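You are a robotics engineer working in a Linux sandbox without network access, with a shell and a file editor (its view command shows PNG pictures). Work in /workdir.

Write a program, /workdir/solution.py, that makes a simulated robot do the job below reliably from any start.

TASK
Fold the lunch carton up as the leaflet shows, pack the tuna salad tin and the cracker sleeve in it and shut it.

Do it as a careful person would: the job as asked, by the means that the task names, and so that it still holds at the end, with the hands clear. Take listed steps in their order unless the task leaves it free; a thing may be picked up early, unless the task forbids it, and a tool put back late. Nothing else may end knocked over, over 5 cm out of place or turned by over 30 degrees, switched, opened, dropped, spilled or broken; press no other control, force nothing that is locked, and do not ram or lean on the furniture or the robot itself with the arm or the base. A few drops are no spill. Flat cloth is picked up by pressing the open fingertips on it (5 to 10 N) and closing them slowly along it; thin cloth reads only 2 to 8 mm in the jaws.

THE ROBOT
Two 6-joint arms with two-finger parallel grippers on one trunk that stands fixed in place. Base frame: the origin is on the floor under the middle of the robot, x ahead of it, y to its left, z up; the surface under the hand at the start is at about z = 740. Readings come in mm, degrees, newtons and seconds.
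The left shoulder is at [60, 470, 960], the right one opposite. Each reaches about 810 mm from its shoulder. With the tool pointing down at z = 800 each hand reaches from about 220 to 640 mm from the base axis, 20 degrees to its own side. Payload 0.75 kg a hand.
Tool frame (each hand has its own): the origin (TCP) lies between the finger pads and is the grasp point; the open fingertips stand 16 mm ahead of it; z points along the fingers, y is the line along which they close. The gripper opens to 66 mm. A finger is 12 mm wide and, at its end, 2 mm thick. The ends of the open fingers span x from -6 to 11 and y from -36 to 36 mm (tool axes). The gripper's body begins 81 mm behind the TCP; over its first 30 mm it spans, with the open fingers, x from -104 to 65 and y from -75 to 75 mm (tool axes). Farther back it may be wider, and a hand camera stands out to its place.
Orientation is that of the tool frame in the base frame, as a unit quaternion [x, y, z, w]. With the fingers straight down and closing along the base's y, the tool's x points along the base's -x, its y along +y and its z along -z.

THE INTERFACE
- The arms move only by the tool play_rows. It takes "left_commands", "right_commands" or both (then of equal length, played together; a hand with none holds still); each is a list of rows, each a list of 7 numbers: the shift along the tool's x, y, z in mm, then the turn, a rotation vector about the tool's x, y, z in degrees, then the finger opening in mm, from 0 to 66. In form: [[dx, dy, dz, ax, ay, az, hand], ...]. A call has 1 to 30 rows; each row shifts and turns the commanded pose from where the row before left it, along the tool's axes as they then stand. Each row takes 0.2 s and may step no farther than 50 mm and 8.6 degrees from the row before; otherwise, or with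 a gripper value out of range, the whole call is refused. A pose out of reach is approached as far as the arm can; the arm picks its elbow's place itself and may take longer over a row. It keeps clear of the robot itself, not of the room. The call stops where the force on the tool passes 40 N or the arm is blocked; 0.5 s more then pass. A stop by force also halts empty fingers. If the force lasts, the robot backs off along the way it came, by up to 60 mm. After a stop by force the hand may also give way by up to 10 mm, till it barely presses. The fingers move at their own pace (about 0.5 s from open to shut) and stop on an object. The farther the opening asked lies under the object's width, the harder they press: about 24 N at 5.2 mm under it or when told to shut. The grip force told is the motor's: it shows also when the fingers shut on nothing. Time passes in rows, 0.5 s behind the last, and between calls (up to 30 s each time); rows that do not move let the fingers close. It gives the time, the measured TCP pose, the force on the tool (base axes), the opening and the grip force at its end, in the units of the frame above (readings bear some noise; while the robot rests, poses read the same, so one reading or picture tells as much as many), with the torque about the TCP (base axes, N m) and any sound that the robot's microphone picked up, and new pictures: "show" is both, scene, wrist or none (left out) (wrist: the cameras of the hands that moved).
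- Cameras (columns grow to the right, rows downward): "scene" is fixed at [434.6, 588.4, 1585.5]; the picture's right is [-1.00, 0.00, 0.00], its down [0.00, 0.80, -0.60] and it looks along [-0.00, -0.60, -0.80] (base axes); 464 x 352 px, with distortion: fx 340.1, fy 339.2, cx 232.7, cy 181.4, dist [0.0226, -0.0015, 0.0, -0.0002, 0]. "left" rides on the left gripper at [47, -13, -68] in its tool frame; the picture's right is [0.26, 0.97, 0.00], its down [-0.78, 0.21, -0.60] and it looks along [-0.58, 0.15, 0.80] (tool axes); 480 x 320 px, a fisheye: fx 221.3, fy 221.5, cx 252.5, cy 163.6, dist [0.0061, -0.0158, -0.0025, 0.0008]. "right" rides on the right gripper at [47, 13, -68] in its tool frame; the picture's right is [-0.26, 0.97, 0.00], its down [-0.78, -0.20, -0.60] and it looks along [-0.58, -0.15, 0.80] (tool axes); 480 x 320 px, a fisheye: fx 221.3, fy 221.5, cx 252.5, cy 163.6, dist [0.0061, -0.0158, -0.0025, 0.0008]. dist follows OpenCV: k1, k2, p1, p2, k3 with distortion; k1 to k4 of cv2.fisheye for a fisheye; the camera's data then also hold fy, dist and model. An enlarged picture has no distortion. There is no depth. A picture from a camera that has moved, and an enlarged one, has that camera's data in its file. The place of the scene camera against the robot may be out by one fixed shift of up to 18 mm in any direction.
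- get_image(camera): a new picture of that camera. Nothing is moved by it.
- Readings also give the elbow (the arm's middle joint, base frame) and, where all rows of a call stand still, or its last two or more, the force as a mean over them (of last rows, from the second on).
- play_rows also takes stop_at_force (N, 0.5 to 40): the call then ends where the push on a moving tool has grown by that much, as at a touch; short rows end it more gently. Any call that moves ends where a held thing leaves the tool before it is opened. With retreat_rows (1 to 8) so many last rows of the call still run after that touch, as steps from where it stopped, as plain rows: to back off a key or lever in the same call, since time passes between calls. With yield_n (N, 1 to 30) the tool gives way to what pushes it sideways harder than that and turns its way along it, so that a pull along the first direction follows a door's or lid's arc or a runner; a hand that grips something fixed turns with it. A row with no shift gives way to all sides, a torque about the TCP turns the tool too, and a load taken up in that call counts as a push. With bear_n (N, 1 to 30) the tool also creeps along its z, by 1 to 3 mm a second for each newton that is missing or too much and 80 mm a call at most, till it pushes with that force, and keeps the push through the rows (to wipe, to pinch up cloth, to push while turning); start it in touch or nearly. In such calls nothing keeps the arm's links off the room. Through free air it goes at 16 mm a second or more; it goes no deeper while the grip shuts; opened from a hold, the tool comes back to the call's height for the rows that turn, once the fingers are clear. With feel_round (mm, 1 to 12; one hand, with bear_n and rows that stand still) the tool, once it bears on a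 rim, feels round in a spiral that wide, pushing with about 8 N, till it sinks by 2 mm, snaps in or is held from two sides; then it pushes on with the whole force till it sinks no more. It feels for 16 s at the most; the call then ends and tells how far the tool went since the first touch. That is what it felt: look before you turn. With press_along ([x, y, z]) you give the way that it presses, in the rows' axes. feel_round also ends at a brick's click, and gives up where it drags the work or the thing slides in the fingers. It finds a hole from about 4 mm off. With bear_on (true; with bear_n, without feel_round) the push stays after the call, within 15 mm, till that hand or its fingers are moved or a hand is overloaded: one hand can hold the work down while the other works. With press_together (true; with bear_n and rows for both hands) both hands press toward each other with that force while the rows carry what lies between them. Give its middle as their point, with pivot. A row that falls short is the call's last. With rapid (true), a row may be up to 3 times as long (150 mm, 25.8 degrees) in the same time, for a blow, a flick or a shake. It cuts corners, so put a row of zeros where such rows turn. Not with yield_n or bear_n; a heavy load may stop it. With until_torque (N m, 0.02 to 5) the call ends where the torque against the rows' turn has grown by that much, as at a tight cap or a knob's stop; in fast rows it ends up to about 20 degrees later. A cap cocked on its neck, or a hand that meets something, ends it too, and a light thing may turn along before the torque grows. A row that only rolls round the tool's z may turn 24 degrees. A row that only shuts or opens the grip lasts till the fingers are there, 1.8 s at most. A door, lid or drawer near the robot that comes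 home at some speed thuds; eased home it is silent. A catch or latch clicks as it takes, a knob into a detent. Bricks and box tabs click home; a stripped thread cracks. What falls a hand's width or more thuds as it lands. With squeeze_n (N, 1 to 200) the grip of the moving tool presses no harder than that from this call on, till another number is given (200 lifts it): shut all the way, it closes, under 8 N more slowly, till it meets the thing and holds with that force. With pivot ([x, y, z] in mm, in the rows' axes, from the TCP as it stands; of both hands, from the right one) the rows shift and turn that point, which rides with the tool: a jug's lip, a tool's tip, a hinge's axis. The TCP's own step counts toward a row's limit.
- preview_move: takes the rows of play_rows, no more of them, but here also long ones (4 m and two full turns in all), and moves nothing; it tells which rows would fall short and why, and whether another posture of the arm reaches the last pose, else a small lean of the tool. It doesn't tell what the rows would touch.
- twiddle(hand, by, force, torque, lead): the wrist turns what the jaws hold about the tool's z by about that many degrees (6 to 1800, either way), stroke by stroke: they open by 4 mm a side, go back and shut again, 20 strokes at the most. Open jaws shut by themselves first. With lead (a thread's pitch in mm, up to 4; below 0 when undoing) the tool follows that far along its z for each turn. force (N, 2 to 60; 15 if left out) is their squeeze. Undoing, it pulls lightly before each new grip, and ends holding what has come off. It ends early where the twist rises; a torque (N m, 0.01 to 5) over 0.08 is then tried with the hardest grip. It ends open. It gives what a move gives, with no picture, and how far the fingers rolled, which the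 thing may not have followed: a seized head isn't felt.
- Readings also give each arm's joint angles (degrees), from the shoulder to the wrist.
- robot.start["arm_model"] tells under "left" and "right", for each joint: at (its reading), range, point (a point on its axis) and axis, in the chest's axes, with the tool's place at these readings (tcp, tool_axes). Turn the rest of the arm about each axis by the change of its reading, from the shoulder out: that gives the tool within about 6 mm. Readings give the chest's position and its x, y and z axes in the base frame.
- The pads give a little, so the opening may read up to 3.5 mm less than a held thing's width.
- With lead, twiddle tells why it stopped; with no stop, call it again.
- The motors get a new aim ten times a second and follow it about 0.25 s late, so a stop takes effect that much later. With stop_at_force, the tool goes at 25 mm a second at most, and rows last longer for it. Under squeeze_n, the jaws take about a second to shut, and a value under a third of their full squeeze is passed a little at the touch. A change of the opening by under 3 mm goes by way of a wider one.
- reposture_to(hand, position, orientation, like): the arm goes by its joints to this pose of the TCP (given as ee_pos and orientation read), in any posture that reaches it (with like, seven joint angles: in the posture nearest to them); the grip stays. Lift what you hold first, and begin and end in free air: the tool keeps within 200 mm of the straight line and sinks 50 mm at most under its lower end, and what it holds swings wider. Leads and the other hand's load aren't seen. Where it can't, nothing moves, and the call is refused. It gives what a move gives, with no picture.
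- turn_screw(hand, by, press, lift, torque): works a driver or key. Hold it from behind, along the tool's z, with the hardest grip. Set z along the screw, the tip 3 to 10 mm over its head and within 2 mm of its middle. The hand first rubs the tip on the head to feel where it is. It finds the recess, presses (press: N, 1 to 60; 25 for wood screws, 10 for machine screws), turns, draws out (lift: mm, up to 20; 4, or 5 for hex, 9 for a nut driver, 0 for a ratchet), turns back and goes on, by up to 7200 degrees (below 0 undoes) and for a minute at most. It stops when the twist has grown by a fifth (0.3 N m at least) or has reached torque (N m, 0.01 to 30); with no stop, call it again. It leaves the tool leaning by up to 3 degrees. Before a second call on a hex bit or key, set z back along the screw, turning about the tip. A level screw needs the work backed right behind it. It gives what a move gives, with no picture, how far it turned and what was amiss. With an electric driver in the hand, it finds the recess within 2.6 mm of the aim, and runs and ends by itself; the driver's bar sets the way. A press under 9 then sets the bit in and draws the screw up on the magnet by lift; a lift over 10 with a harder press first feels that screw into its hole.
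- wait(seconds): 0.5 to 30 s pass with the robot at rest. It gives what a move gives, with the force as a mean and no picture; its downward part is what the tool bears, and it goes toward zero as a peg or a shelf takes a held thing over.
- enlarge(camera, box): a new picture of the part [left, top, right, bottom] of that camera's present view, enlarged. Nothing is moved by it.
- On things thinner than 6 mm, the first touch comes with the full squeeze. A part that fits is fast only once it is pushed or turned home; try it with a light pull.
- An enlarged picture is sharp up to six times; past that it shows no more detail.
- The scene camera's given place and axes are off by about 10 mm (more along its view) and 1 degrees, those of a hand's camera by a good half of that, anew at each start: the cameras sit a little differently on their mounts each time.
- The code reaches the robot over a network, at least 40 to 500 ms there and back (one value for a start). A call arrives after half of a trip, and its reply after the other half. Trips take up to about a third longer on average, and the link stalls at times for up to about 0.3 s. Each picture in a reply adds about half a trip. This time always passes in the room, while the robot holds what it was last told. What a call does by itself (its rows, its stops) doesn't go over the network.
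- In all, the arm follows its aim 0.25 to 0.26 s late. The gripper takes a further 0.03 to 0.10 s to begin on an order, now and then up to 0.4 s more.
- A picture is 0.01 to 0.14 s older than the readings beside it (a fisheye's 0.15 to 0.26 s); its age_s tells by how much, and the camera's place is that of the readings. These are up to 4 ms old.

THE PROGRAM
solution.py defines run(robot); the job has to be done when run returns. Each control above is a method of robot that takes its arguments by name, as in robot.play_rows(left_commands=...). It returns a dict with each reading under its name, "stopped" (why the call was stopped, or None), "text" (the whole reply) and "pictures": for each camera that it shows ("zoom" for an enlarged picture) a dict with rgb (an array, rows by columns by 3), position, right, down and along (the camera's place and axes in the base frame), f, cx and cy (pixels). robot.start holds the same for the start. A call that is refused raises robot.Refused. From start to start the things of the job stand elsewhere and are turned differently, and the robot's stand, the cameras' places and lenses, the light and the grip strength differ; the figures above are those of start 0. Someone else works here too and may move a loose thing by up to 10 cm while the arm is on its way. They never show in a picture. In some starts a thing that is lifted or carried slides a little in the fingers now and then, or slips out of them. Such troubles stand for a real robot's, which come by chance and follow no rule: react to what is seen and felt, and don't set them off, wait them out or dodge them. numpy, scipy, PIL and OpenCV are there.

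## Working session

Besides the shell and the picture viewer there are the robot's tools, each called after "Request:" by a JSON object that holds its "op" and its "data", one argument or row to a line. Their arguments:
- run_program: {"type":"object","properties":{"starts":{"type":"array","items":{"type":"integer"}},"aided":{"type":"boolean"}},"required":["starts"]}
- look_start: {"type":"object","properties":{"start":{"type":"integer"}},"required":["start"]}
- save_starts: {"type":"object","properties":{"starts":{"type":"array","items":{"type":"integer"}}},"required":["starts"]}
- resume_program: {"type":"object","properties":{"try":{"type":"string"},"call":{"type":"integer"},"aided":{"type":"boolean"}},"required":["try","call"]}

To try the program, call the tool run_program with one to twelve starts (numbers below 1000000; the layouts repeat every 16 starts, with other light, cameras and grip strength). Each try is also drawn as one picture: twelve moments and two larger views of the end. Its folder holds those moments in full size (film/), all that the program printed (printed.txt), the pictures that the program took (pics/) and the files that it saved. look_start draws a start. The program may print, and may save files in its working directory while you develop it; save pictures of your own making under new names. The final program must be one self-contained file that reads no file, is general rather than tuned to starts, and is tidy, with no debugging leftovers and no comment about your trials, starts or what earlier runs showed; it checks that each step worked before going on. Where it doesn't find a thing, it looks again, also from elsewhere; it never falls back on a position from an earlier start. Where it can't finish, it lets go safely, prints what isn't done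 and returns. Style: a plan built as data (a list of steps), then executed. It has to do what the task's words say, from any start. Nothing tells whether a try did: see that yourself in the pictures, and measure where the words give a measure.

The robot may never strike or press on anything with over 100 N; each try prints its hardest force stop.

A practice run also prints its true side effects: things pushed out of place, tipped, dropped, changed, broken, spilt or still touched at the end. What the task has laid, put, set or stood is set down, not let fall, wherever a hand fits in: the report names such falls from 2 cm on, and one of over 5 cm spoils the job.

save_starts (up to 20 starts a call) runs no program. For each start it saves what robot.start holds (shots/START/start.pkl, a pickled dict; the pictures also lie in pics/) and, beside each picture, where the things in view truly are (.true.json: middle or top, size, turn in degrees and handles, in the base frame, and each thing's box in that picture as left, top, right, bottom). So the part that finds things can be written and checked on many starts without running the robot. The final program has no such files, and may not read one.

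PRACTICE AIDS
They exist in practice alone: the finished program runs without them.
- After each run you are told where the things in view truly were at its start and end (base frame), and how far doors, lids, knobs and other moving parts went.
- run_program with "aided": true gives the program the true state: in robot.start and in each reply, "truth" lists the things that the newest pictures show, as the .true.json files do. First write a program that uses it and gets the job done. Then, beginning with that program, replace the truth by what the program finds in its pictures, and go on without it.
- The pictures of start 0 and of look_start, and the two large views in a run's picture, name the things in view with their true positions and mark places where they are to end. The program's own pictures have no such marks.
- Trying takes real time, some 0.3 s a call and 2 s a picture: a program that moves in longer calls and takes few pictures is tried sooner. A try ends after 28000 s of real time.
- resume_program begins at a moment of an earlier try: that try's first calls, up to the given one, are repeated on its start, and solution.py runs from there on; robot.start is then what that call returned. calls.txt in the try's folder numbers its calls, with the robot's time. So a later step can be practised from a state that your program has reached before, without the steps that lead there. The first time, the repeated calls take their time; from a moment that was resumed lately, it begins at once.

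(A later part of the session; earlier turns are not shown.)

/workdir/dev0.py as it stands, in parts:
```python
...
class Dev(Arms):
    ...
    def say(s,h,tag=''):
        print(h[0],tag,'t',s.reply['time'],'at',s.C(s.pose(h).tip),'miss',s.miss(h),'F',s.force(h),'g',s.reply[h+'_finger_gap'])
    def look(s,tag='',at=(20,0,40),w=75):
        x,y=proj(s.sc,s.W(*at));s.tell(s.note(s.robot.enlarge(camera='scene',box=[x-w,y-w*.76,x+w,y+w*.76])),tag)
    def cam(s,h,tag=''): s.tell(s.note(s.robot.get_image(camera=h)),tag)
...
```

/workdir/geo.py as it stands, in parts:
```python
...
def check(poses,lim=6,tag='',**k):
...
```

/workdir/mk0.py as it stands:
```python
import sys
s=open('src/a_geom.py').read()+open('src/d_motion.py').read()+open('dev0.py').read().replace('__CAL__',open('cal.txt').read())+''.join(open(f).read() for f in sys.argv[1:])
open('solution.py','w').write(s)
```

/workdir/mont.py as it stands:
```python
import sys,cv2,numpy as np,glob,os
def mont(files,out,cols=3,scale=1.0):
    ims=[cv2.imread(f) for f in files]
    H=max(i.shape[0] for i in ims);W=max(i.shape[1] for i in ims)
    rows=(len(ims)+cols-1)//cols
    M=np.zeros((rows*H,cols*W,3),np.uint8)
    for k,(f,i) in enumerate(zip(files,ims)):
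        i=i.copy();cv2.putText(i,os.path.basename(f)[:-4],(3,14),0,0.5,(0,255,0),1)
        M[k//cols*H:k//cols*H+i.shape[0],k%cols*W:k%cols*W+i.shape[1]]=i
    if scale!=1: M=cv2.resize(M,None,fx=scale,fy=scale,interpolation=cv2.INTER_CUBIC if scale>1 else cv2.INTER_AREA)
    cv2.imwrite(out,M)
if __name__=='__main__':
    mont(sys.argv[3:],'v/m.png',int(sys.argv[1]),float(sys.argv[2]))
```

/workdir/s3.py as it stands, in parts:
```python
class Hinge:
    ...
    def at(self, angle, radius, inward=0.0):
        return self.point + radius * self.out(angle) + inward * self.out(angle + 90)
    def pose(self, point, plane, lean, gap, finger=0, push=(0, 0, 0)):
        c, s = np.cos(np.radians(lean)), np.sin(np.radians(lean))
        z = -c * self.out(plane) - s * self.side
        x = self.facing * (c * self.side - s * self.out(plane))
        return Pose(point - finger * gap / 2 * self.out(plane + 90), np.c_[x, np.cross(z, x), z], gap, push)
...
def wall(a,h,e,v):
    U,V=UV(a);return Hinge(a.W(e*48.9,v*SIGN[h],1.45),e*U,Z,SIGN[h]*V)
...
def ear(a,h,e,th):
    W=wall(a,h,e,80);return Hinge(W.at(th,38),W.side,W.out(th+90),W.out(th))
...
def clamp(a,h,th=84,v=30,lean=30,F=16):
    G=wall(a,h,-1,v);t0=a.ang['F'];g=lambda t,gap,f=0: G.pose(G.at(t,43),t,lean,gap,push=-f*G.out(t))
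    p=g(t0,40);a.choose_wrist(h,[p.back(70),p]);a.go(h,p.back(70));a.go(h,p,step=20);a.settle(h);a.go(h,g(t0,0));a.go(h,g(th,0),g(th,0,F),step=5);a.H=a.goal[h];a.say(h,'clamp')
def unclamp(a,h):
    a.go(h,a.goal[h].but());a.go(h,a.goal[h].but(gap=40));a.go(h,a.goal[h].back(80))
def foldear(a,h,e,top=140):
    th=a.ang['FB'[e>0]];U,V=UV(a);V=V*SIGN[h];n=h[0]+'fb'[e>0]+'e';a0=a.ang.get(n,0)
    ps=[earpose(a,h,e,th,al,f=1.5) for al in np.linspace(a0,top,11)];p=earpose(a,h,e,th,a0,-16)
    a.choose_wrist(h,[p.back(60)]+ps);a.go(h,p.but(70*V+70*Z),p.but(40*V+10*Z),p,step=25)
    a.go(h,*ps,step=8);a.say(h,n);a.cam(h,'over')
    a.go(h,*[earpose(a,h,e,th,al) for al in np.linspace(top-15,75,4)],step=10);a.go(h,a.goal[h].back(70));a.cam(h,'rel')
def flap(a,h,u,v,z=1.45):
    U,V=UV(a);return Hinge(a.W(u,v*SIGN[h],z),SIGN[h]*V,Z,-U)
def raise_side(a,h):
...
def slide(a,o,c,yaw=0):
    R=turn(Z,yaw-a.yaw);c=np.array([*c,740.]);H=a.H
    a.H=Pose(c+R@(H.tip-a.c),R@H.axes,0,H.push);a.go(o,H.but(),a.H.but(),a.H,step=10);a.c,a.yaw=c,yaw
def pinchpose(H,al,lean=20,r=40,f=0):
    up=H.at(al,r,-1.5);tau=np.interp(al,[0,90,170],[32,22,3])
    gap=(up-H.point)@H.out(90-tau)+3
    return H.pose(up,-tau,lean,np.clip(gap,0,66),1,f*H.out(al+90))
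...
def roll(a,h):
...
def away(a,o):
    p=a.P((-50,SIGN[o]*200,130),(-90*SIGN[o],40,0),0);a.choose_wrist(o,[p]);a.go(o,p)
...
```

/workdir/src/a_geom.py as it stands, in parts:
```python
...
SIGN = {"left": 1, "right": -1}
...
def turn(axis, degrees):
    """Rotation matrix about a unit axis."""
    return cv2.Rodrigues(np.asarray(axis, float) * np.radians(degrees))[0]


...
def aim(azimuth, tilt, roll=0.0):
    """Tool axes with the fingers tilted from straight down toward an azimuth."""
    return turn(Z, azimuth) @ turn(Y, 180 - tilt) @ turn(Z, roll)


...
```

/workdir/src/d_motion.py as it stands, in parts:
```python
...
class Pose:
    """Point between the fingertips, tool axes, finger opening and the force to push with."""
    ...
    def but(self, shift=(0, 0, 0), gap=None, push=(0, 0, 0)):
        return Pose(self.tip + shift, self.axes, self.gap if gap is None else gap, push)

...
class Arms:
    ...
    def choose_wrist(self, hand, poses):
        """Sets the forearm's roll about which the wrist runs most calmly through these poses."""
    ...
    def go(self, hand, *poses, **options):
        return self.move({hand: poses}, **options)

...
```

Request:
{"op": "resume_program", "data": {
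  "try": "048_start0",
  "call": 70,
  "aided": true
}}

```text
start 0: the program ran to its end; ended at 426 s after 158 calls; force stops 0; side effects: none; picture: runs/050_start0/film.png
truly, at the start (base frame, mm): lunch carton middle [382.0, -1.0, 741.0], turned -92.0 degrees; tuna salad tin middle [433.0, 342.0, 749.0], turned -69.0 degrees; lunch carton inside top [386.0, -1.0, 743.0], turned -92.0 degrees; cracker sleeve middle [360.0, -313.0, 749.0], turned -81.0 degrees; lunch carton left front ear middle [306.0, 102.0, 741.0], turned to -0.0 degrees (shut 90.0, open 0.0); lunch carton left outer wall middle [386.0, 114.0, 741.0], turned to -0.0 degrees (shut 90.0, open 0.0); lunch carton left wall top middle [387.0, 148.0, 741.0], turned to -0.0 degrees (shut 90.0, open 0.0); lunch carton left inner wall middle [388.0, 182.0, 741.0], turned to -0.0 degrees (shut 90.0, open 0.0); lunch carton right wall top middle [377.0, -151.0, 741.0], turned to -0.0 degrees (shut 90.0, open 0.0); lunch carton right front ear middle [300.0, -100.0, 741.0], turned to -0.0 degrees (shut 90.0, open 0.0); lunch carton right inner wall middle [376.0, -185.0, 741.0], turned to -0.0 degrees (shut 90.0, open 0.0); lunch carton right outer wall middle [378.0, -116.0, 741.0], turned to -0.0 degrees (shut 90.0, open 0.0); lunch carton front wall middle [302.0, 1.0, 741.0], turned to 0.0 degrees (shut 90.0, open 0.0); lunch carton left back ear middle [464.0, 97.0, 741.0], turned to 0.0 degrees (shut 90.0, open 0.0); lunch carton right back ear middle [458.0, -105.0, 741.0], turned to 0.0 degrees (shut 90.0, open 0.0); lunch carton back wall middle [463.0, -4.0, 741.0], turned to -0.0 degrees (shut 90.0, open 0.0)
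truly, at the end (base frame, mm): lunch carton middle [375.0, 2.0, 741.0], turned -97.0 degrees; tuna salad tin middle [433.0, 342.0, 749.0], turned -69.0 degrees; lunch carton inside top [379.0, 1.0, 743.0], turned -97.0 degrees; cracker sleeve middle [360.0, -313.0, 749.0], turned -81.0 degrees; lunch carton left wall top middle [391.0, 128.0, 791.0], turned to 38.0 degrees (shut 90.0, open 0.0); lunch carton right wall top middle [360.0, -122.0, 792.0], turned to 41.6 degrees (shut 90.0, open 0.0); lunch carton left inner wall middle [388.0, 101.0, 807.0], turned to 70.7 degrees (shut 90.0, open 0.0); lunch carton right inner wall middle [363.0, -94.0, 807.0], turned to 67.7 degrees (shut 90.0, open 0.0); lunch carton left outer wall middle [388.0, 106.0, 765.0], turned to 46.5 degrees (shut 90.0, open 0.0); lunch carton right outer wall middle [362.0, -101.0, 765.0], turned to 48.6 degrees (shut 90.0, open 0.0); lunch carton right front ear middle [335.0, -76.0, 773.0], turned to 82.3 degrees (shut 90.0, open 0.0); lunch carton left lid wing middle [471.0, 86.0, 846.0], turned to 0.1 degrees (shut 90.0, open 0.0); lunch carton right lid wing middle [447.0, -103.0, 846.0], turned to 0.7 degrees (shut 90.0, open 0.0); lunch carton left back ear middle [425.0, 83.0, 776.0], turned to 70.7 degrees (shut 90.0, open 0.0); lunch carton right back ear middle [404.0, -89.0, 776.0], turned to 70.8 degrees (shut 90.0, open 0.0); lunch carton front wall middle [325.0, 8.0, 773.0], turned to 86.1 degrees (shut 90.0, open 0.0)
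truly, parts that move: lunch carton left front ear turns from 90 (shut) to 0 (open) degrees: -0 at the start, -13.3 to 132.6 on the way, 81.8 at the end; lunch carton left outer wall turns from 90 (shut) to 0 (open) degrees: -0 at the start, -0 to 90.4 on the way, 46.5 at the end; lunch carton left wall top turns from 90 (shut) to 0 (open) degrees: -0 at the start, -0 to 68.1 on the way, 38 at the end; lunch carton left inner wall turns from 90 (shut) to 0 (open) degrees: -0 at the start, -0 to 119.6 on the way, 70.7 at the end; lunch carton right wall top turns from 90 (shut) to 0 (open) degrees: -0 at the start, -0 to 75.4 on the way, 41.6 at the end; lunch carton right front ear turns from 90 (shut) to 0 (open) degrees: -0 at the start, -13.3 to 137.9 on the way, 82.3 at the end; lunch carton right inner wall turns from 90 (shut) to 0 (open) degrees: -0 at the start, -0 to 114.7 on the way, 67.7 at the end; lunch carton right outer wall turns from 90 (shut) to 0 (open) degrees: -0 at the start, -0 to 90.4 on the way, 48.6 at the end
rbe=71 rfe=71 riw=1 row=31 rwt=1
  LOOK down [376.  -3.] 2.1 1 B=75 F=85 lbe=71 lfe=68 liw=2 low=21 lwt=2 rbe=71 rfe=70 row=24 rwt=1
  LOOK up [375.2  -3. ] 2.4 0 B=73 F=84 lbe=89 lfe=89 liw=1 low=90 lwt=1 rbe=71 rfe=71 row=26
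  LOOK rel [375.2  -3. ] 2.4 0 B=73 F=85 lfe=79 liw=1 low=42 lwt=1 rbe=71 rfe=71 riw=1 row=26 rwt=1
l 155 t 325.3 at [-3.  69.2 24. ] miss [ 2.1 -0.8  3.5] F [-2.4  5.   2.3] g 30.0
  LOOK  [375.   -1.3] 6.8 0 B=72 F=88 lbe=89 lfe=89 liw=86 low=90 lwt=68 rbe=71 rfe=74 row=20 rwt=1
l 180 t 327.7 at [-6.1 79.  28.5] miss [-0.6 -3.9  0.9] F [-2.5  5.3  0.3] g 15.5
  LOOK  [375.  -1.] 6.9 0 B=71 F=88 lbe=89 lfe=89 liw=109 low=90 lwt=65 rbe=71 rfe=74 row=20 rwt=1
  LOOK dn [375.3  -1. ] 6.7 0 B=71 F=88 lbe=90 lfe=90 liw=115 low=90 lwt=65 rbe=71 rfe=75 row=21 rwt=1
  LOOK dn [375.7  -1.3] 6.6 0 B=71 F=88 lbe=90 lfe=90 liw=118 low=90 lwt=62 rbe=71 rfe=75 row=22 rwt=1
  LOOK dn [376.   -1.3] 6.2 0 B=71 F=88 lbe=90 lfe=90 liw=119 low=90 lwt=61 rbe=71 rfe=76 row=24 rwt=1
  LOOK rel [375.8  -1. ] 6.9 0 B=71 F=87 lbe=72 lfe=84 liw=71 low=51 lwt=38 rbe=71 rfe=76 row=25 rwt=1
  LOOK  [375.8   0.8] 7.9 0 lbe=71 lfe=82 liw=71 low=49 lwt=38 rbe=71 rfe=76 riw=1 rlw=1 row=30 rwt=1
l clamp t 368.4 at [-51.9  30.5  44.3] miss [-1.5  0.3 -0.1] F [-4.1  2.4 13.3] g 2.5
  TEXT ["right hand out of reach, approached as far as the arm can: row 1 (row 1: the arm would meet the robot's body; short by 7.0 mm and 0.0 degrees)"]
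r 155 t 388.5 at [ -7.  -66.   21.5] miss [-1.4  4.6  1. ] F [-2.8 -4.6  2.5] g 30.2
  LOOK  [380.   2.] -6.1 0 B=71 F=87 lbe=71 lfe=82 liw=71 low=47 lwt=38 rbe=89 rfe=89 riw=80 row=90 rwt=75
  TEXT ['stopped in row 6 (right hand): the held thing left the tool; the commanded pose is now the measured one']
r 180 t 392.6 at [ -9.9 -80.8  26.1] miss [-4.6  2.4 -1.5] F [-2.2  0.  -4.4] g 15.8
  LOOK  [379.7   2.3] -6.5 1 B=71 F=87 lbe=71 lfe=83 liw=71 low=47 lwt=38 rbe=89 rfe=90 riw=110 row=90 rwt=70
  LOOK dn [378.2   2. ] -6.9 0 B=71 F=85 lbe=71 lfe=81 liw=71 low=47 lwt=38 rbe=90 rfe=90 riw=110 row=90 rwt=70
  LOOK dn [378.2   2.2] -7.0 0 B=71 F=85 lbe=71 lfe=81 liw=71 low=47 lwt=38 rbe=90 rfe=90 riw=111 row=90 rwt=69
  LOOK dn [378.3   2.7] -6.6 0 B=71 F=85 lbe=71 lfe=81 liw=71 low=47 lwt=38 rbe=90 rfe=90 riw=112 row=90 rwt=68
  LOOK rel [376.9   2.2] -6.9 0 F=86 lbe=71 lfe=81 liw=71 low=47 lwt=38 rbe=71 rfe=82 riw=68 rlw=1 row=50 rwt=42
  LOOK  [375.2   2. ] -7.2 0 lbe=71 lfe=82 liw=71 low=46 lwt=38 rbe=71 rfe=82 riw=68 rlw=1 row=49 rwt=42
```

```bash
cd /workdir; head -32 runs/050_start0/printed.txt | sed 's/ r[a-z]*=1\b//g'
```

```text
  LOOK  [364.2  -1.2] 21.4 0 lbe=-10 lfe=-13 rbe=-10 rfe=-13
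r clamp t 173.7 at [-49.2 -28.9  43.8] miss [ 0.7  1.5 -0.6] F [-1.9 -1.4 17.4] g 2.4
l lfe t 185.2 at [-28.1  60.   39.8] miss [-0.3 -0.2 -0.8] F [-1.6  3.6  3.6] g 0.0
  LOOK over [373.8  -3. ] 0.2 0 B=85 F=87 L=1 lbe=-10 lfe=133 rbe=-10 rfe=-13
  LOOK rel [373.8  -3. ] 0.2 0 B=85 F=87 L=1 lbe=-10 lfe=68 rbe=-10 rfe=-13
l lbe t 195.8 at [33.5 62.4 41.7] miss [4.3 2.2 0.4] F [-3.6  5.   3. ] g 0.0
  LOOK over [373.2  -3. ] 0.2 0 B=80 F=87 L=1 lbe=137 lfe=68 rbe=-10 rfe=-13
  LOOK rel [373.2  -3.2] 0.4 0 B=79 F=87 L=1 lbe=71 lfe=68 rbe=-10 rfe=-13
  LOOK  [373.   -2.2] 0.7 0 lbe=71 lfe=68 rbe=-10 rfe=-13
l clamp t 218.7 at [-50.6  32.9  42.9] miss [-0.3  2.9 -1.5] F [-2.5  2.6 13.1] g 2.4
r rfe t 227.2 at [-26.9 -60.9  39.3] miss [ 0.8 -0.7 -1.2] F [-2.7 -4.6  4. ] g 0.0
  LOOK over [373.   -2.2] 1.3 0 B=79 F=88 L=1 lbe=71 lfe=68 rbe=-10 rfe=138
  LOOK rel [373.   -2.2] 1.3 0 B=79 F=88 lbe=71 lfe=68 rbe=-10 rfe=71
r rbe t 237.7 at [ 36.6 -63.3  42. ] miss [ 3.1 -3.  -1.2] F [-4.3 -6.8  2.9] g 0.0
  LOOK over [373.   -2.2] 1.3 0 B=79 F=88 lbe=71 lfe=68 rbe=137 rfe=71
  LOOK rel [373.   -2.2] 1.3 0 B=79 F=88 lbe=71 lfe=68 rbe=71 rfe=71
  LOOK lifted [373.  -5.] 1.3 26 B=79 F=62 lbe=71 lfe=68 rbe=71 rfe=71
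  LOOK down [375.   -4.7] 2.8 1 B=79 F=86 lbe=71 lfe=68 low=2 rbe=71 rfe=70 riw=2 row=21 rwt=2
  LOOK up [375.  -4.] 2.7 0 B=74 F=85 lbe=71 lfe=68 low=1 rbe=88 rfe=89 row=86
  LOOK rel [375.   -3.8] 2.8 0 B=74 F=85 lbe=71 lfe=68 low=1 rfe=79 row=40
  LOOK  [374.  -4.] 2.8 0 lbe=71 lfe=68 low=1 rbe=71 rfe=79 row=36
r clamp t 281.3 at [-53.7 -29.9  42.8] miss [-3.3 -0.1 -1.6] F [-2.7 -2.1 15.3] g 2.5
  LOOK lifted [370.8  -3. ] 3.6 28 B=75 F=61 lbe=71 lfe=68 rbe=71 rfe=71 row=31
  LOOK down [376.  -3.] 2.1 1 B=75 F=85 lbe=71 lfe=68 liw=2 low=21 lwt=2 rbe=71 rfe=70 row=24
  LOOK up [375.2  -3. ] 2.4 0 B=73 F=84 lbe=89 lfe=89 liw=1 low=90 lwt=1 rbe=71 rfe=71 row=26
  LOOK rel [375.2  -3. ] 2.4 0 B=73 F=85 lfe=79 liw=1 low=42 lwt=1 rbe=71 rfe=71 row=26
l 155 t 325.3 at [-3.  69.2 24. ] miss [ 2.1 -0.8  3.5] F [-2.4  5.   2.3] g 30.0
  LOOK  [375.   -1.3] 6.8 0 B=72 F=88 lbe=89 lfe=89 liw=86 low=90 lwt=68 rbe=71 rfe=74 row=20
l 180 t 327.7 at [-6.1 79.  28.5] miss [-0.6 -3.9  0.9] F [-2.5  5.3  0.3] g 15.5
  LOOK  [375.  -1.] 6.9 0 B=71 F=88 lbe=89 lfe=89 liw=109 low=90 lwt=65 rbe=71 rfe=74 row=20
  LOOK dn [375.3  -1. ] 6.7 0 B=71 F=88 lbe=90 lfe=90 liw=115 low=90 lwt=65 rbe=71 rfe=75 row=21
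  LOOK dn [375.7  -1.3] 6.6 0 B=71 F=88 lbe=90 lfe=90 liw=118 low=90 lwt=62 rbe=71 rfe=75 row=22
```

```bash
cd /workdir; tail -22 runs/038_start0/printed.txt | cut -c1-150; echo; tail -25 runs/039_start0/printed.txt| cut -c1-150; sed -n '/^def run/,$p' runs/039_start0/solution.py; grep -A5 'def rollpose' runs/039_start0/solution.py; ls runs/050_start0/pics/*.png | tail -22 | xargs -n1 basename | tr '\n' ' '
```

```text
l clamp t 345.4 at [-51.8  31.9  41.6] miss [-2.1  1.9 -2.9] F [ 2.2 -3.4  7.7] g 2.2
  LOOK lifted [393.  -22.3] 0.7 1 B=68 F=88 lbe=89 lfe=89 liw=99 low=90 lwt=80 rbe=69 rfe=61 rwt=1
  LOOK down [390.2 -22.3] 1.7 2 B=68 F=87 lbe=89 lfe=89 liw=99 low=90 lwt=80 rbe=69 rfe=72 riw=2 row=20 rwt=4
  LOOK up [391.  -20.7] 2.8 1 F=86 lbe=89 lfe=89 liw=99 low=90 lwt=80 rbe=90 rfe=90 riw=1 row=90 rwt=1
  LOOK rel [389.  -20.8] 1.3 0 B=68 F=87 lbe=89 lfe=89 liw=99 low=90 lwt=80 rfe=82 riw=1 row=44 rwt=1
r 45 t 376.0 at [ -1.5 -80.3  69.9] miss [ 3.7 -5.  -2.4] F [-3.6 -5.2  2.2] g 56.2
  LOOK  [393.8 -29.7] 3.0 0 F=88 lbe=89 lfe=89 liw=99 low=90 lwt=80 rbe=90 rfe=90 riw=12 row=90 rwt=39
r 90 t 379.1 at [ -5.1 -61.2  45.3] miss [-0.2  1.3 -0.2] F [-4.3 -3.7  4. ] g 61.7
  LOOK  [394.  -29.8] 2.8 0 B=68 F=88 lbe=89 lfe=89 liw=99 low=90 lwt=80 rbe=89 rfe=90 riw=11 row=90 rwt=80
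r 120 t 382.2 at [ -2.3 -61.   36. ] miss [2.6 1.6 2.2] F [-3.4 -4.6  3.7] g 51.0
  LOOK  [394.3 -30. ] 3.2 0 B=68 F=88 lbe=89 lfe=89 liw=99 low=90 lwt=80 rbe=90 rfe=90 riw=26 row=90 rwt=90
r 155 t 384.7 at [ -2.9 -68.2  22.5] miss [2.  2.3 2. ] F [-3.1 -4.6  3.2] g 30.2
  LOOK  [395. -30.] 3.5 0 B=68 F=88 lbe=89 lfe=89 liw=99 low=90 lwt=80 rbe=89 rfe=89 riw=63 row=90 rwt=90
  TEXT ['stopped in row 5 (right hand): the held thing left the tool; the commanded pose is now the measured one']
r 180 t 386.9 at [ -5.5 -80.5  25.8] miss [0. 0. 0.] F [ 1.3  0.9 -0.5] g 15.8
  LOOK  [393.3 -32.7] 3.0 0 B=68 F=88 lbe=89 lfe=89 liw=99 low=90 lwt=80 rbe=89 rfe=89 riw=109 row=90 rwt=70
  LOOK  [393.8 -32.7] 2.6 0 B=68 F=88 lbe=89 lfe=89 liw=99 low=90 lwt=80 rbe=89 rfe=89 riw=108 row=90 rwt=70
  LOOK  [393. -34.] 2.7 1 B=68 F=88 lbe=89 lfe=89 liw=99 low=90 lwt=80 rbe=89 rfe=89 riw=108 row=90 rwt=70
  LOOK  [392.8 -34.8] 2.4 1 B=68 F=88 lbe=89 lfe=89 liw=99 low=90 lwt=80 rbe=89 rfe=89 riw=108 row=90 rwt=70
  LOOK  [392.8 -34.8] 2.4 1 B=68 F=89 lbe=89 lfe=89 liw=99 low=90 lwt=80 rbe=89 rfe=89 riw=106 row=90 rwt=70
  LOOK rel [392.8 -34.8] 2.4 1 F=89 lbe=89 lfe=89 liw=99 low=90 lwt=80 rbe=89 rfe=89 riw=107 row=90 rwt=70
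  LOOK  [392.  -32.2] 2.1 0 lbe=89 lfe=89 liw=99 low=90 lwt=80 rbe=89 rfe=89 riw=107 row=90 rwt=70

  LOOK  [393.  -32.7] 2.8 0 B=68 F=88 lbe=89 lfe=89 liw=99 low=90 lwt=80 rbe=89 rfe=89 riw=109 row=90 rwt=70
up [ -7.3 -80.9  29.8] [ 4.2  7.  -5.5] 16.6 1.3 [89.8, 70.2, 108.5]
pinch [ -7.1 -79.3  30.6] [ 3.   4.5 -0.6] 10.2 9.3 [90.0, 70.3, 109.8]
  TEXT ['heard: click']
dn [ -6.  -79.1  26. ] [-2.8 -1.5 13.4] 10.3 9.0 [90.4, 79.6, 100.7]
open [ -7.2 -81.1  17.6] [0.  0.8 2.4] 20.2 0.1 [89.6, 79.0, 100.2]
up [ -7.5 -80.8  31. ] [-0.4  0.8 -3.8] 20.2 0.0 [89.6, 78.7, 100.5]
pinch [ -6.7 -78.6  32.6] [ 0.1  2.8 -0.5] 10.2 8.4 [90.3, 78.4, 101.9]
dn [ -4.2 -78.6  25.5] [-1.2  0.  12.3] 10.2 8.9 [90.4, 78.4, 101.9]
open [ -7.1 -81.5  15.8] [-0.5  1.   1.8] 20.0 0.0 [89.6, 78.0, 101.2]
  LOOK rel [393.  -32.3] 2.8 0 F=88 lbe=89 lfe=89 liw=97 low=89 lwt=82 rbe=89 rfe=89 riw=101 row=90 rwt=78
  LOOK  [392.2 -30. ] 2.4 0 lbe=89 lfe=89 liw=97 low=90 lwt=82 rbe=89 rfe=89 riw=101 row=90 rwt=78
def run(robot):
    Arms.anchor=Arms.resync
    a=Dev(robot);h='right';a.cam(h);a.go('left',a.goal['left'].but(gap=0,push=(0,0,-14)))
    def q(t):
        a.note(robot.get_image(camera=h));print(t,a.C(a.pose(h).tip),a.force(h),a.reply[h+'_finger_gap'],a.reply[h+'_finger_force'],[a.ang[k] for k in ('row','rwt','riw')])
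    p=rollpose(a,h,180)
    a.go(h,p.but(7*Z),step=2);q('up')
    a.go(h,p.but(7*Z,0),squeeze_n=5);q('pinch')
    a.go(h,p.but(-10*Z,0),step=2);q('dn')
    a.go(h,p.but(-10*Z,20));q('open')
    a.go(h,p.but(7*Z,20),step=4);q('up')
    a.go(h,p.but(7*Z,0),squeeze_n=10);q('pinch')
    a.go(h,p.but(-10*Z,0),step=2);q('dn')
    a.go(h,p.but(-10*Z,20),squeeze_n=200);q('open')
    a.go(h,a.goal[h].but(gap=40));a.go(h,a.goal[h].back(70));a.cam(h,'rel')
    unclamp(a,'left');a.move({h:[park(a,h)] for h in HANDS});a.look()
def rollpose(a,h,ph,u=-5):
    S=flap(a,h,u,83.3,64.5);tau=np.interp(ph,[0,90,160,180],[55,42,5,-8]);r=np.interp(ph,[0,90,155,170,180],[28,37,47,43,38])
    up=S.at(90+min(ph,90),6.7)+r*S.out(90+ph)-1.5*S.out(180+ph)
    gap=(2-(up-S.point)@S.flat)/np.cos(np.radians(tau))
    return S.pose(up,90-tau,12,max(gap,56 if ph<90 else 15.5),1)
def roll(a,h):
150_right.png 152_right.png 155_right.png 162_zoom.png 172_left.png 175_left.png 177_left.png 181_left.png 191_left.png 193_left.png 197_left.png 203_left.png 208_left.png 212_left.png 219_zoom.png 236_right.png 239_right.png 244_right.png 249_right.png 254_right.png 259_right.png 265_zoom.png 
```

```bash
cd /workdir; P=runs/050_start0/pics; python3 mont.py 3 1 $P/191_left.png $P/193_left.png $P/197_left.png $P/236_right.png $P/244_right.png $P/265_zoom.png
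```

```text
(no output)
```

View /workdir/v/m.png

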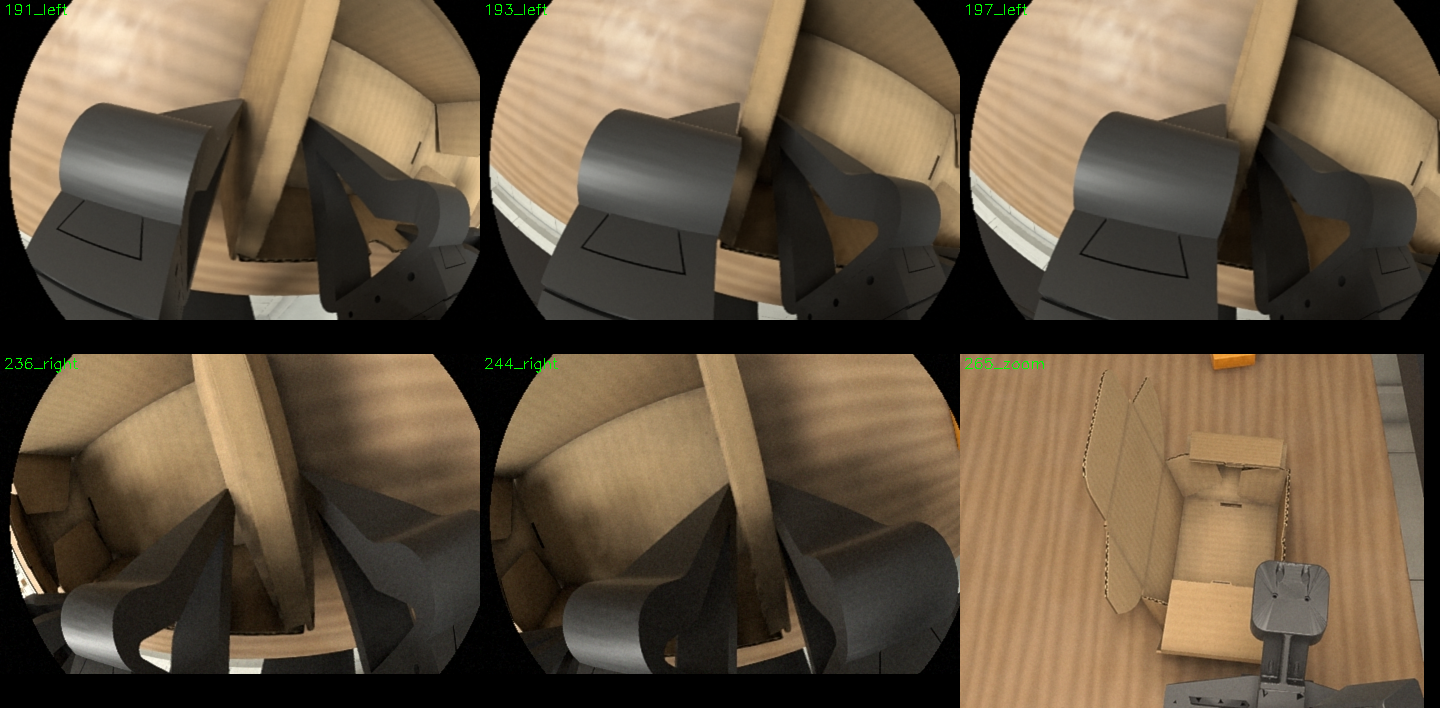

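```bash
cd /workdir; python3 - <<'E'
s=open('s3.py').read()
i=s.index('def foldear');j=s.index('def flap')
s=s[:i]+'''def foldear(a,h,e):
    H=ear(a,h,e,a.ang['FB'[e>0]]);H.facing=-1;n=h[0]+'fb'[e>0]+'e';a0=a.ang.get(n,0)
    g=lambda al,f=0: pinchpose(H,al,26,30,f)
    p=g(a0-20);a.choose_wrist(h,[p.but(50*H.flat+50*Z)]+[g(x) for x in range(0,181,20)])
    a.go(h,p.but(50*H.flat+60*Z),p.but(40*H.flat+10*Z),p,step=25)
    a.go(h,*[g(x,np.interp(x,[90,150],[2,0])) for x in range(0,176,16)],step=7);a.cam(h)
    a.go(h,a.goal[h].but(gap=0));a.say(h,'pinch');a.cam(h)
    a.go(h,g(130),g(100).but(gap=50));a.go(h,a.goal[h].but(50*H.flat+20*Z));a.cam(h,'rel')
def square(a,h):
    B=wall(a,h,1,42);b=lambda t:Pose(B.at(t,180,-4),turn(Z,a.yaw)@aim(-100*SIGN[h],65,0),0);p=b(62)
    a.choose_wrist(h,[p,b(98)]);a.go(h,p.but(120*B.side),p,step=25);a.go(h,b(80),b(98),step=10);a.cam(h,'sq');a.go(h,b(78),step=6);a.go(h,b(78).but(120*B.side));a.cam(h,'sq')
'''+s[j:]
open('s3.py','w').write(s)
E
cat > e.py <<'E'
def run(robot):
    a=Dev(robot);a.ang.update(F=87,B=87);a.look()
    clamp(a,'right',88);slide(a,'right',(385,0));foldear(a,'left',-1);foldear(a,'left',1);away(a,'left');unclamp(a,'right');away(a,'right');a.look()
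    clamp(a,'left',88);foldear(a,'right',-1);foldear(a,'right',1);raise_side(a,'right');away(a,'right');unclamp(a,'left');away(a,'left');a.look()
    clamp(a,'right',88);raise_side(a,'left');slide(a,'right',(395,0),8);square(a,'left');roll(a,'left');away(a,'left');unclamp(a,'right');away(a,'right');a.look()
    clamp(a,'left',88);slide(a,'left',(395,0),-8);square(a,'right');roll(a,'right');away(a,'right');unclamp(a,'left');away(a,'left');a.look()
E
sed -i 's/abs(t\[.now.\])>.6/abs(t["now"])>2.5/' dev0.py; python3 mk0.py s3.py e.py; python3 dry.py 364,-1,21
cat > g1.py <<'E'
exec(open('geo.py').read());exec(open('s3.py').read())
a.ang=dict(B=88,F=88,L=0);h='left';a.c[0]=385
G=wall(a,'right',-1,30);cl=G.pose(G.at(89,43),89,30,3)
for e in (-1,1):
  H=ear(a,h,e,88);H.facing=-1
  for al in (-30,0,45,90,130,172): check({h:pinchpose(H,al,26,30),'right':cl},tag=al,F=88,B=88,**{'l'+'fb'[e>0]+'e':max(al,-10)})
E
python3 g1.py | sed 's/R\[.*hands/hands/'
```

```text
foldear 369 left err 0.2 37/-55/-7 120/-90/-56 120/-87/-53 117/-85/-57
clamp 362 left err 0.0 122/-43/-72 -33/30/67
foldear 369 right err 0.3 60/40/-108 -12/-56/2 -9/-66/-1 -3/-63/-1
foldear 369 right err 0.1 -35/-56/7 -118/-90/56 -118/-88/53 -115/-86/56
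raise_side 383 right err 0.2 -106/-73/49 98/47/-59 110/50/-77
away 464 right err 0.1 102/37/-57 60/40/-108
roll 450 left err 0.4 -75/64/123 49/-46/85
roll 454 left err 2.5 37/-14/78 39/-6/76 -1/4/117 8/11/108
away 464 left err 0.1 20/68/104 -64/32/103
roll 450 right err 0.5 77/64/-122 -47/-47/-85
roll 454 right err 2.3 -34/-14/-78 -37/-7/-75 3/3/-116 -6/10/-108
away 464 right err 0.1 -18/67/-103 66/31/-103
ok 177.19999999999848
-30 L[139, 4, -59, 1], rail/stand 40, body/stand 19, hands hous 128
0 L[138, 6, -58, 1], tip+/lfe 0, f+/lfe 0, body/stand 28, hands tip- 125
45 L[134, 17, -55, -1], tip+/lfe 0, f+/lfe 2, hands tip- 112
90 L[128, 25, -51, -5], tip+/lfe 0, tip-/F 0, tip-/lfe 3, f+/lfe 4, f-/F 0, f-/lfe 3, hands tip- 93
130 L[123, 41, -50, -11], tip+/lfe 0, tip-/F 0, f+/lfe 3, f-/F 0, f-/lfe 3, hands tip- 81
172 L[119, 56, -50, -17], tip+/F 4, tip+/lfe 0, tip-/F 0, tip-/lfe 4, f+/F 4, f+/lfe 1, f-/F 1, f-/lfe 3, hands tip- 74
-30 L[63, -63, 84, 125], hands tip- 170
0 L[67, -63, 83, 126], tip-/lbe 0, f-/lbe 0, hands tip- 165
45 L[77, -68, 76, 129], tip-/lbe 0, f-/lbe 2, hands tip- 147
90 L[82, -73, 70, 130], tip+/B 0, tip+/lbe 3, tip-/lbe 0, f+/B 0, f+/lbe 3, f-/lbe 4, hands tip- 124
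130 L[89, -83, 61, 132], tip+/B 0, tip-/lbe 0, f+/B 0, f+/L 2, f+/lbe 3, f+/llw 3, f-/lbe 3, rail/llw 4, hands tip- 111
172 L[94, 85, -54, -44], tip+/B 0, tip+/lbe 4, tip-/B 4, tip-/lbe 0, f+/B 1, f+/L 3, f+/lbe 3, f+/llw 3, f-/B 4, f-/L 5, f-/lbe 1, f-/llw 5, rail/llw 0, hands hous 108
```

```bash
cd /workdir; sed -i 's/g=lambda al,f=0: pinchpose(H,al,26,30,f)/g=lambda al,f=0: pinchpose(H,al,23,np.interp(al,[100,170],[30,23]),f)/' s3.py; sed -i "s/slide(a,'right',(385,0))/slide(a,'right',(390,0),-8)/; s/clamp(a,'left',88);foldear/clamp(a,'left',88);slide(a,'left',(390,0),8);foldear/" e.py; python3 mk0.py s3.py e.py; python3 dry.py 364,-1,21 | tail -1
```

```text
Traceback (most recent call last):
  File "/workdir/dry.py", line 36, in <module>
    f=Fake();run(f);print('ok',f.t)
             ~~~^^^
  File "<string>", line 474, in run
  File "<string>", line 368, in foldear
  File "<string>", line 183, in choose_wrist
Trouble: the left hand can't work at [448.  49. 779.]
```

Request:
{"op": "resume_program", "data": {
  "try": "048_start0",
  "call": 70,
  "aided": true
}}

```text
start 0: the program crashed; ended at 189 s after 17 calls; force stops 0; side effects: lunch carton front is still touched; picture: runs/051_start0/film.png
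truly, at the start (base frame, mm): lunch carton middle [382.0, -1.0, 741.0], turned -92.0 degrees; tuna salad tin middle [433.0, 342.0, 749.0], turned -69.0 degrees; lunch carton inside top [386.0, -1.0, 743.0], turned -92.0 degrees; cracker sleeve middle [360.0, -313.0, 749.0], turned -81.0 degrees; lunch carton left front ear middle [306.0, 102.0, 741.0], turned to -0.0 degrees (shut 90.0, open 0.0); lunch carton left outer wall middle [386.0, 114.0, 741.0], turned to -0.0 degrees (shut 90.0, open 0.0); lunch carton left wall top middle [387.0, 148.0, 741.0], turned to -0.0 degrees (shut 90.0, open 0.0); lunch carton left inner wall middle [388.0, 182.0, 741.0], turned to -0.0 degrees (shut 90.0, open 0.0); lunch carton right wall top middle [377.0, -151.0, 741.0], turned to -0.0 degrees (shut 90.0, open 0.0); lunch carton right front ear middle [300.0, -100.0, 741.0], turned to -0.0 degrees (shut 90.0, open 0.0); lunch carton right inner wall middle [376.0, -185.0, 741.0], turned to -0.0 degrees (shut 90.0, open 0.0); lunch carton right outer wall middle [378.0, -116.0, 741.0], turned to -0.0 degrees (shut 90.0, open 0.0); lunch carton front wall middle [302.0, 1.0, 741.0], turned to 0.0 degrees (shut 90.0, open 0.0); lunch carton left back ear middle [464.0, 97.0, 741.0], turned to 0.0 degrees (shut 90.0, open 0.0); lunch carton right back ear middle [458.0, -105.0, 741.0], turned to 0.0 degrees (shut 90.0, open 0.0); lunch carton back wall middle [463.0, -4.0, 741.0], turned to -0.0 degrees (shut 90.0, open 0.0)
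truly, at the end (base frame, mm): lunch carton middle [391.0, -7.0, 742.0], turned -99.0 degrees; tuna salad tin middle [433.0, 342.0, 749.0], turned -69.0 degrees; lunch carton inside top [395.0, -8.0, 743.0], turned -99.0 degrees; cracker sleeve middle [360.0, -313.0, 749.0], turned -81.0 degrees; lunch carton front wall middle [342.0, 1.0, 773.0], turned to 87.1 degrees (shut 90.0, open 0.0); lunch carton left front ear middle [355.0, 101.0, 771.0], turned to -8.8 degrees (shut 90.0, open 0.0); lunch carton right front ear middle [320.0, -97.0, 771.0], turned to -13.3 degrees (shut 90.0, open 0.0); lunch carton left wall top middle [416.0, 141.0, 742.0], turned to 0.1 degrees (shut 90.0, open 0.0); lunch carton left outer wall middle [410.0, 106.0, 742.0], turned to 0.7 degrees (shut 90.0, open 0.0); lunch carton left inner wall middle [421.0, 174.0, 743.0], turned to 0.1 degrees (shut 90.0, open 0.0); lunch carton right outer wall middle [373.0, -120.0, 742.0], turned to 0.1 degrees (shut 90.0, open 0.0); lunch carton back wall middle [443.0, -15.0, 773.0], turned to 84.5 degrees (shut 90.0, open 0.0); lunch carton left back ear middle [463.0, 84.0, 771.0], turned to -10.2 degrees (shut 90.0, open 0.0); lunch carton left lid wing middle [465.0, 77.0, 851.0], turned to 0.1 degrees (shut 90.0, open 0.0); lunch carton lid middle [449.0, -16.0, 852.0], turned to 1.1 degrees (shut 90.0, open 0.0); lunch carton right back ear middle [430.0, -116.0, 771.0], turned to -10.2 degrees (shut 90.0, open 0.0)
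truly, parts that move: lunch carton left front ear turns from 90 (shut) to 0 (open) degrees: -0 at the start, -13.3 to -0 on the way, -8.8 at the end; lunch carton left outer wall turns from 90 (shut) to 0 (open) degrees: -0 at the start, -0 to 0.7 on the way, 0.7 at the end; lunch carton left wall top turns from 90 (shut) to 0 (open) degrees: -0 at the start, -0 to 0.1 on the way, 0.1 at the end; lunch carton left inner wall turns from 90 (shut) to 0 (open) degrees: -0 at the start, -0 to 0.1 on the way, 0.1 at the end; lunch carton right wall top turns from 90 (shut) to 0 (open) degrees: -0 at the start, -0 to 1.2 on the way, 1.2 at the end; lunch carton right front ear turns from 90 (shut) to 0 (open) degrees: -0 at the start, -13.3 to -0 on the way, -13.3 at the end; lunch carton right inner wall turns from 90 (shut) to 0 (open) degrees: -0 at the start, -0 to 0.9 on the way, 0.9 at the end; lunch carton right outer wall turns from 90 (shut) to 0 (open) degrees: -0 at the start, -0 to 0.1 on the way, 0.1 at the end
  LOOK  [364.2  -1.2] 21.4 0 lbe=-10 lfe=-13 rbe=-10 rfe=-13
r clamp t 173.5 at [-49.8 -29.   43.8] miss [ 0.2  1.1 -0.6] F [-3.4 -3.6 16.7] g 2.4
  LOOK  [392.   -7.3] -9.8 0 B=84 F=87 lbe=-10 lfe=-9 rbe=-10 rfe=-13
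l pinch t 186.1 at [-51.1  62.5  38.3] miss [ 0.3 -0.4 -1.4] F [-0.6  1.1  3.1] g 3.0
  LOOK  [391.3  -7. ] -9.3 0 B=84 F=87 lbe=-10 lfe=-9 rbe=-10 rfe=-13
  LOOK rel [391.3  -7. ] -9.3 0 B=84 F=87 lbe=-10 lfe=-9 rbe=-10 rfe=-13
Traceback (most recent call last):
  File "solution.py", line 474, in run
    clamp(a,'right',88);slide(a,'right',(390,0),-8);foldear(a,'left',-1);foldear(a,'left',1);away(a,'left');unclamp(a,'right');away(a,'right');a.look()
                                                                         ~~~~~~~^^^^^^^^^^^^
  File "solution.py", line 368, in foldear
    p=g(a0-20);a.choose_wrist(h,[p.but(50*H.flat+50*Z)]+[g(x) for x in range(0,181,20)])
               ~~~~~~~~~~~~~~^^^^^^^^^^^^^^^^^^^^^^^^^^^^^^^^^^^^^^^^^^^^^^^^^^^^^^^^^^^
  File "solution.py", line 183, in choose_wrist
    raise Trouble(f"the {hand} hand can't work at {poses[-1].tip.round()}")
<run_path>.Trouble: the left hand can't work at [453.  41. 779.]
```

```bash
cd /workdir; ls runs/051_start0/film runs/051_start0/pics; tail -14 runs/051_start0/calls.txt; python3 mont.py 3 1 runs/051_start0/film/0[4-8]* runs/051_start0/pics/083_left.png
```

```text
runs/051_start0/film:
00_164s.png
01_164s.png
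02_168s.png
03_168s.png
04_168s.png
05_168s.png
06_181s.png
07_181s.png
08_181s.png
09_181s.png
10_189s.png
11_189s.png

runs/051_start0/pics:
094_scene.json
094_scene.png
095_zoom.json
095_zoom.png
104_left.json
104_left.png
106_left.json
106_left.png
109_left.json
109_left.png
74 168.0 s enlarge
75 169.9 s play_rows
76 171.4 s play_rows
77 172.5 s play_rows
78 173.5 s play_rows
79 175.8 s play_rows
80 181.1 s play_rows
81 185.0 s play_rows
82 185.2 s get_image
83 186.1 s play_rows
84 186.2 s get_image
85 187.8 s play_rows
86 188.8 s play_rows
87 189.0 s get_image[ WARN:0@0.049] global loadsave.cpp:275 findDecoder imread_('runs/051_start0/pics/083_left.png'): can't open/read file: check file path/integrity
Traceback (most recent call last):
  File "/workdir/mont.py", line 13, in <module>
    mont(sys.argv[3:],'v/m.png',int(sys.argv[1]),float(sys.argv[2]))
    ~~~~^^^^^^^^^^^^^^^^^^^^^^^^^^^^^^^^^^^^^^^^^^^^^^^^^^^^^^^^^^^^
  File "/workdir/mont.py", line 4, in mont
    H=max(i.shape[0] for i in ims);W=max(i.shape[1] for i in ims)
  File "/workdir/mont.py", line 4, in <genexpr>
    H=max(i.shape[0] for i in ims);W=max(i.shape[1] for i in ims)
          ^^^^^^^
AttributeError: 'NoneType' object has no attribute 'shape'
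```

```bash
cd /workdir; python3 mont.py 3 1 runs/051_start0/film/06* runs/051_start0/pics/10[49]_left.png
```

```text
(no output)
```

View /workdir/v/m.png

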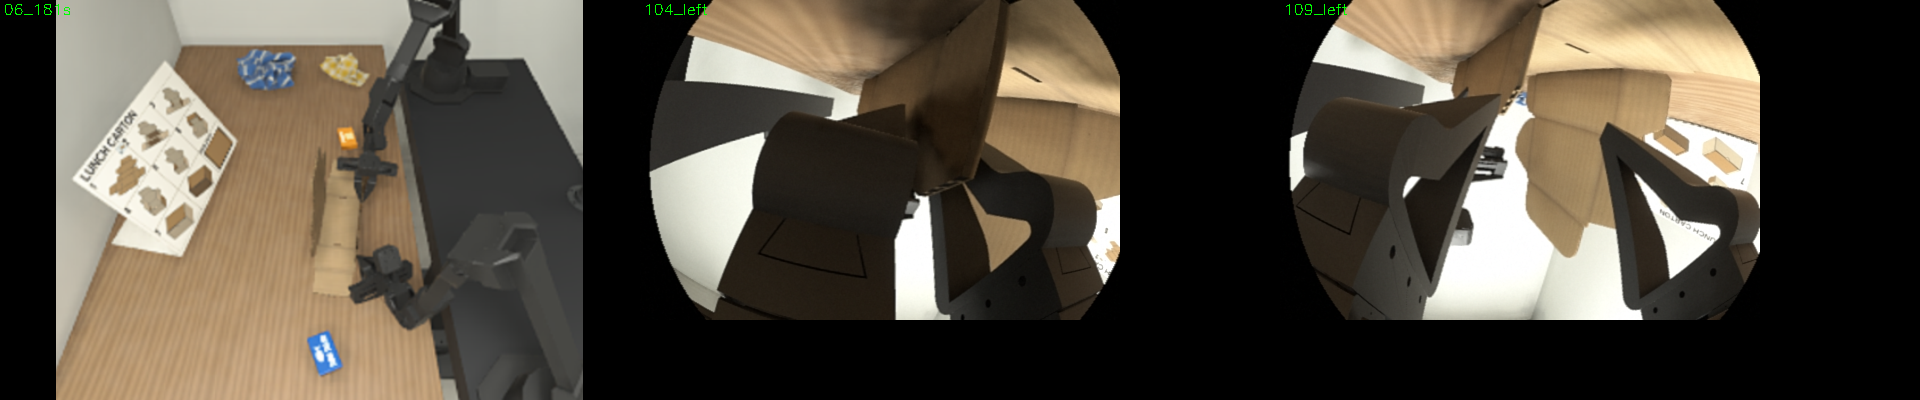

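```bash
cd /workdir; sed -i 's/np.interp(al,\[100,170\],\[30,23\])/np.interp(al,[100,170],[26,23])/; s/tau=np.interp(al,\[0,90,170\],\[32,22,3\])/tau=np.interp(al,[0,90,170],[26,22,3])/; s/a.go(o,H.but(),a.H.but(),a.H,step=10);a.c,a.yaw=c,yaw/a.go(o,H.but(),a.H.but(),a.H,step=10);a.c,a.yaw=c,yaw;a.cam(o)/; s/range(0,176,16)/range(0,177,16)/' s3.py; sed -i "s/slide(a,'right',(390,0),-8)/slide(a,'right',(385,0),0)/; s/slide(a,'left',(390,0),8);//" e.py; python3 mk0.py s3.py e.py; python3 dry.py 364,-1,21 | tail -1
```

```text
ok 176.19999999999854
```

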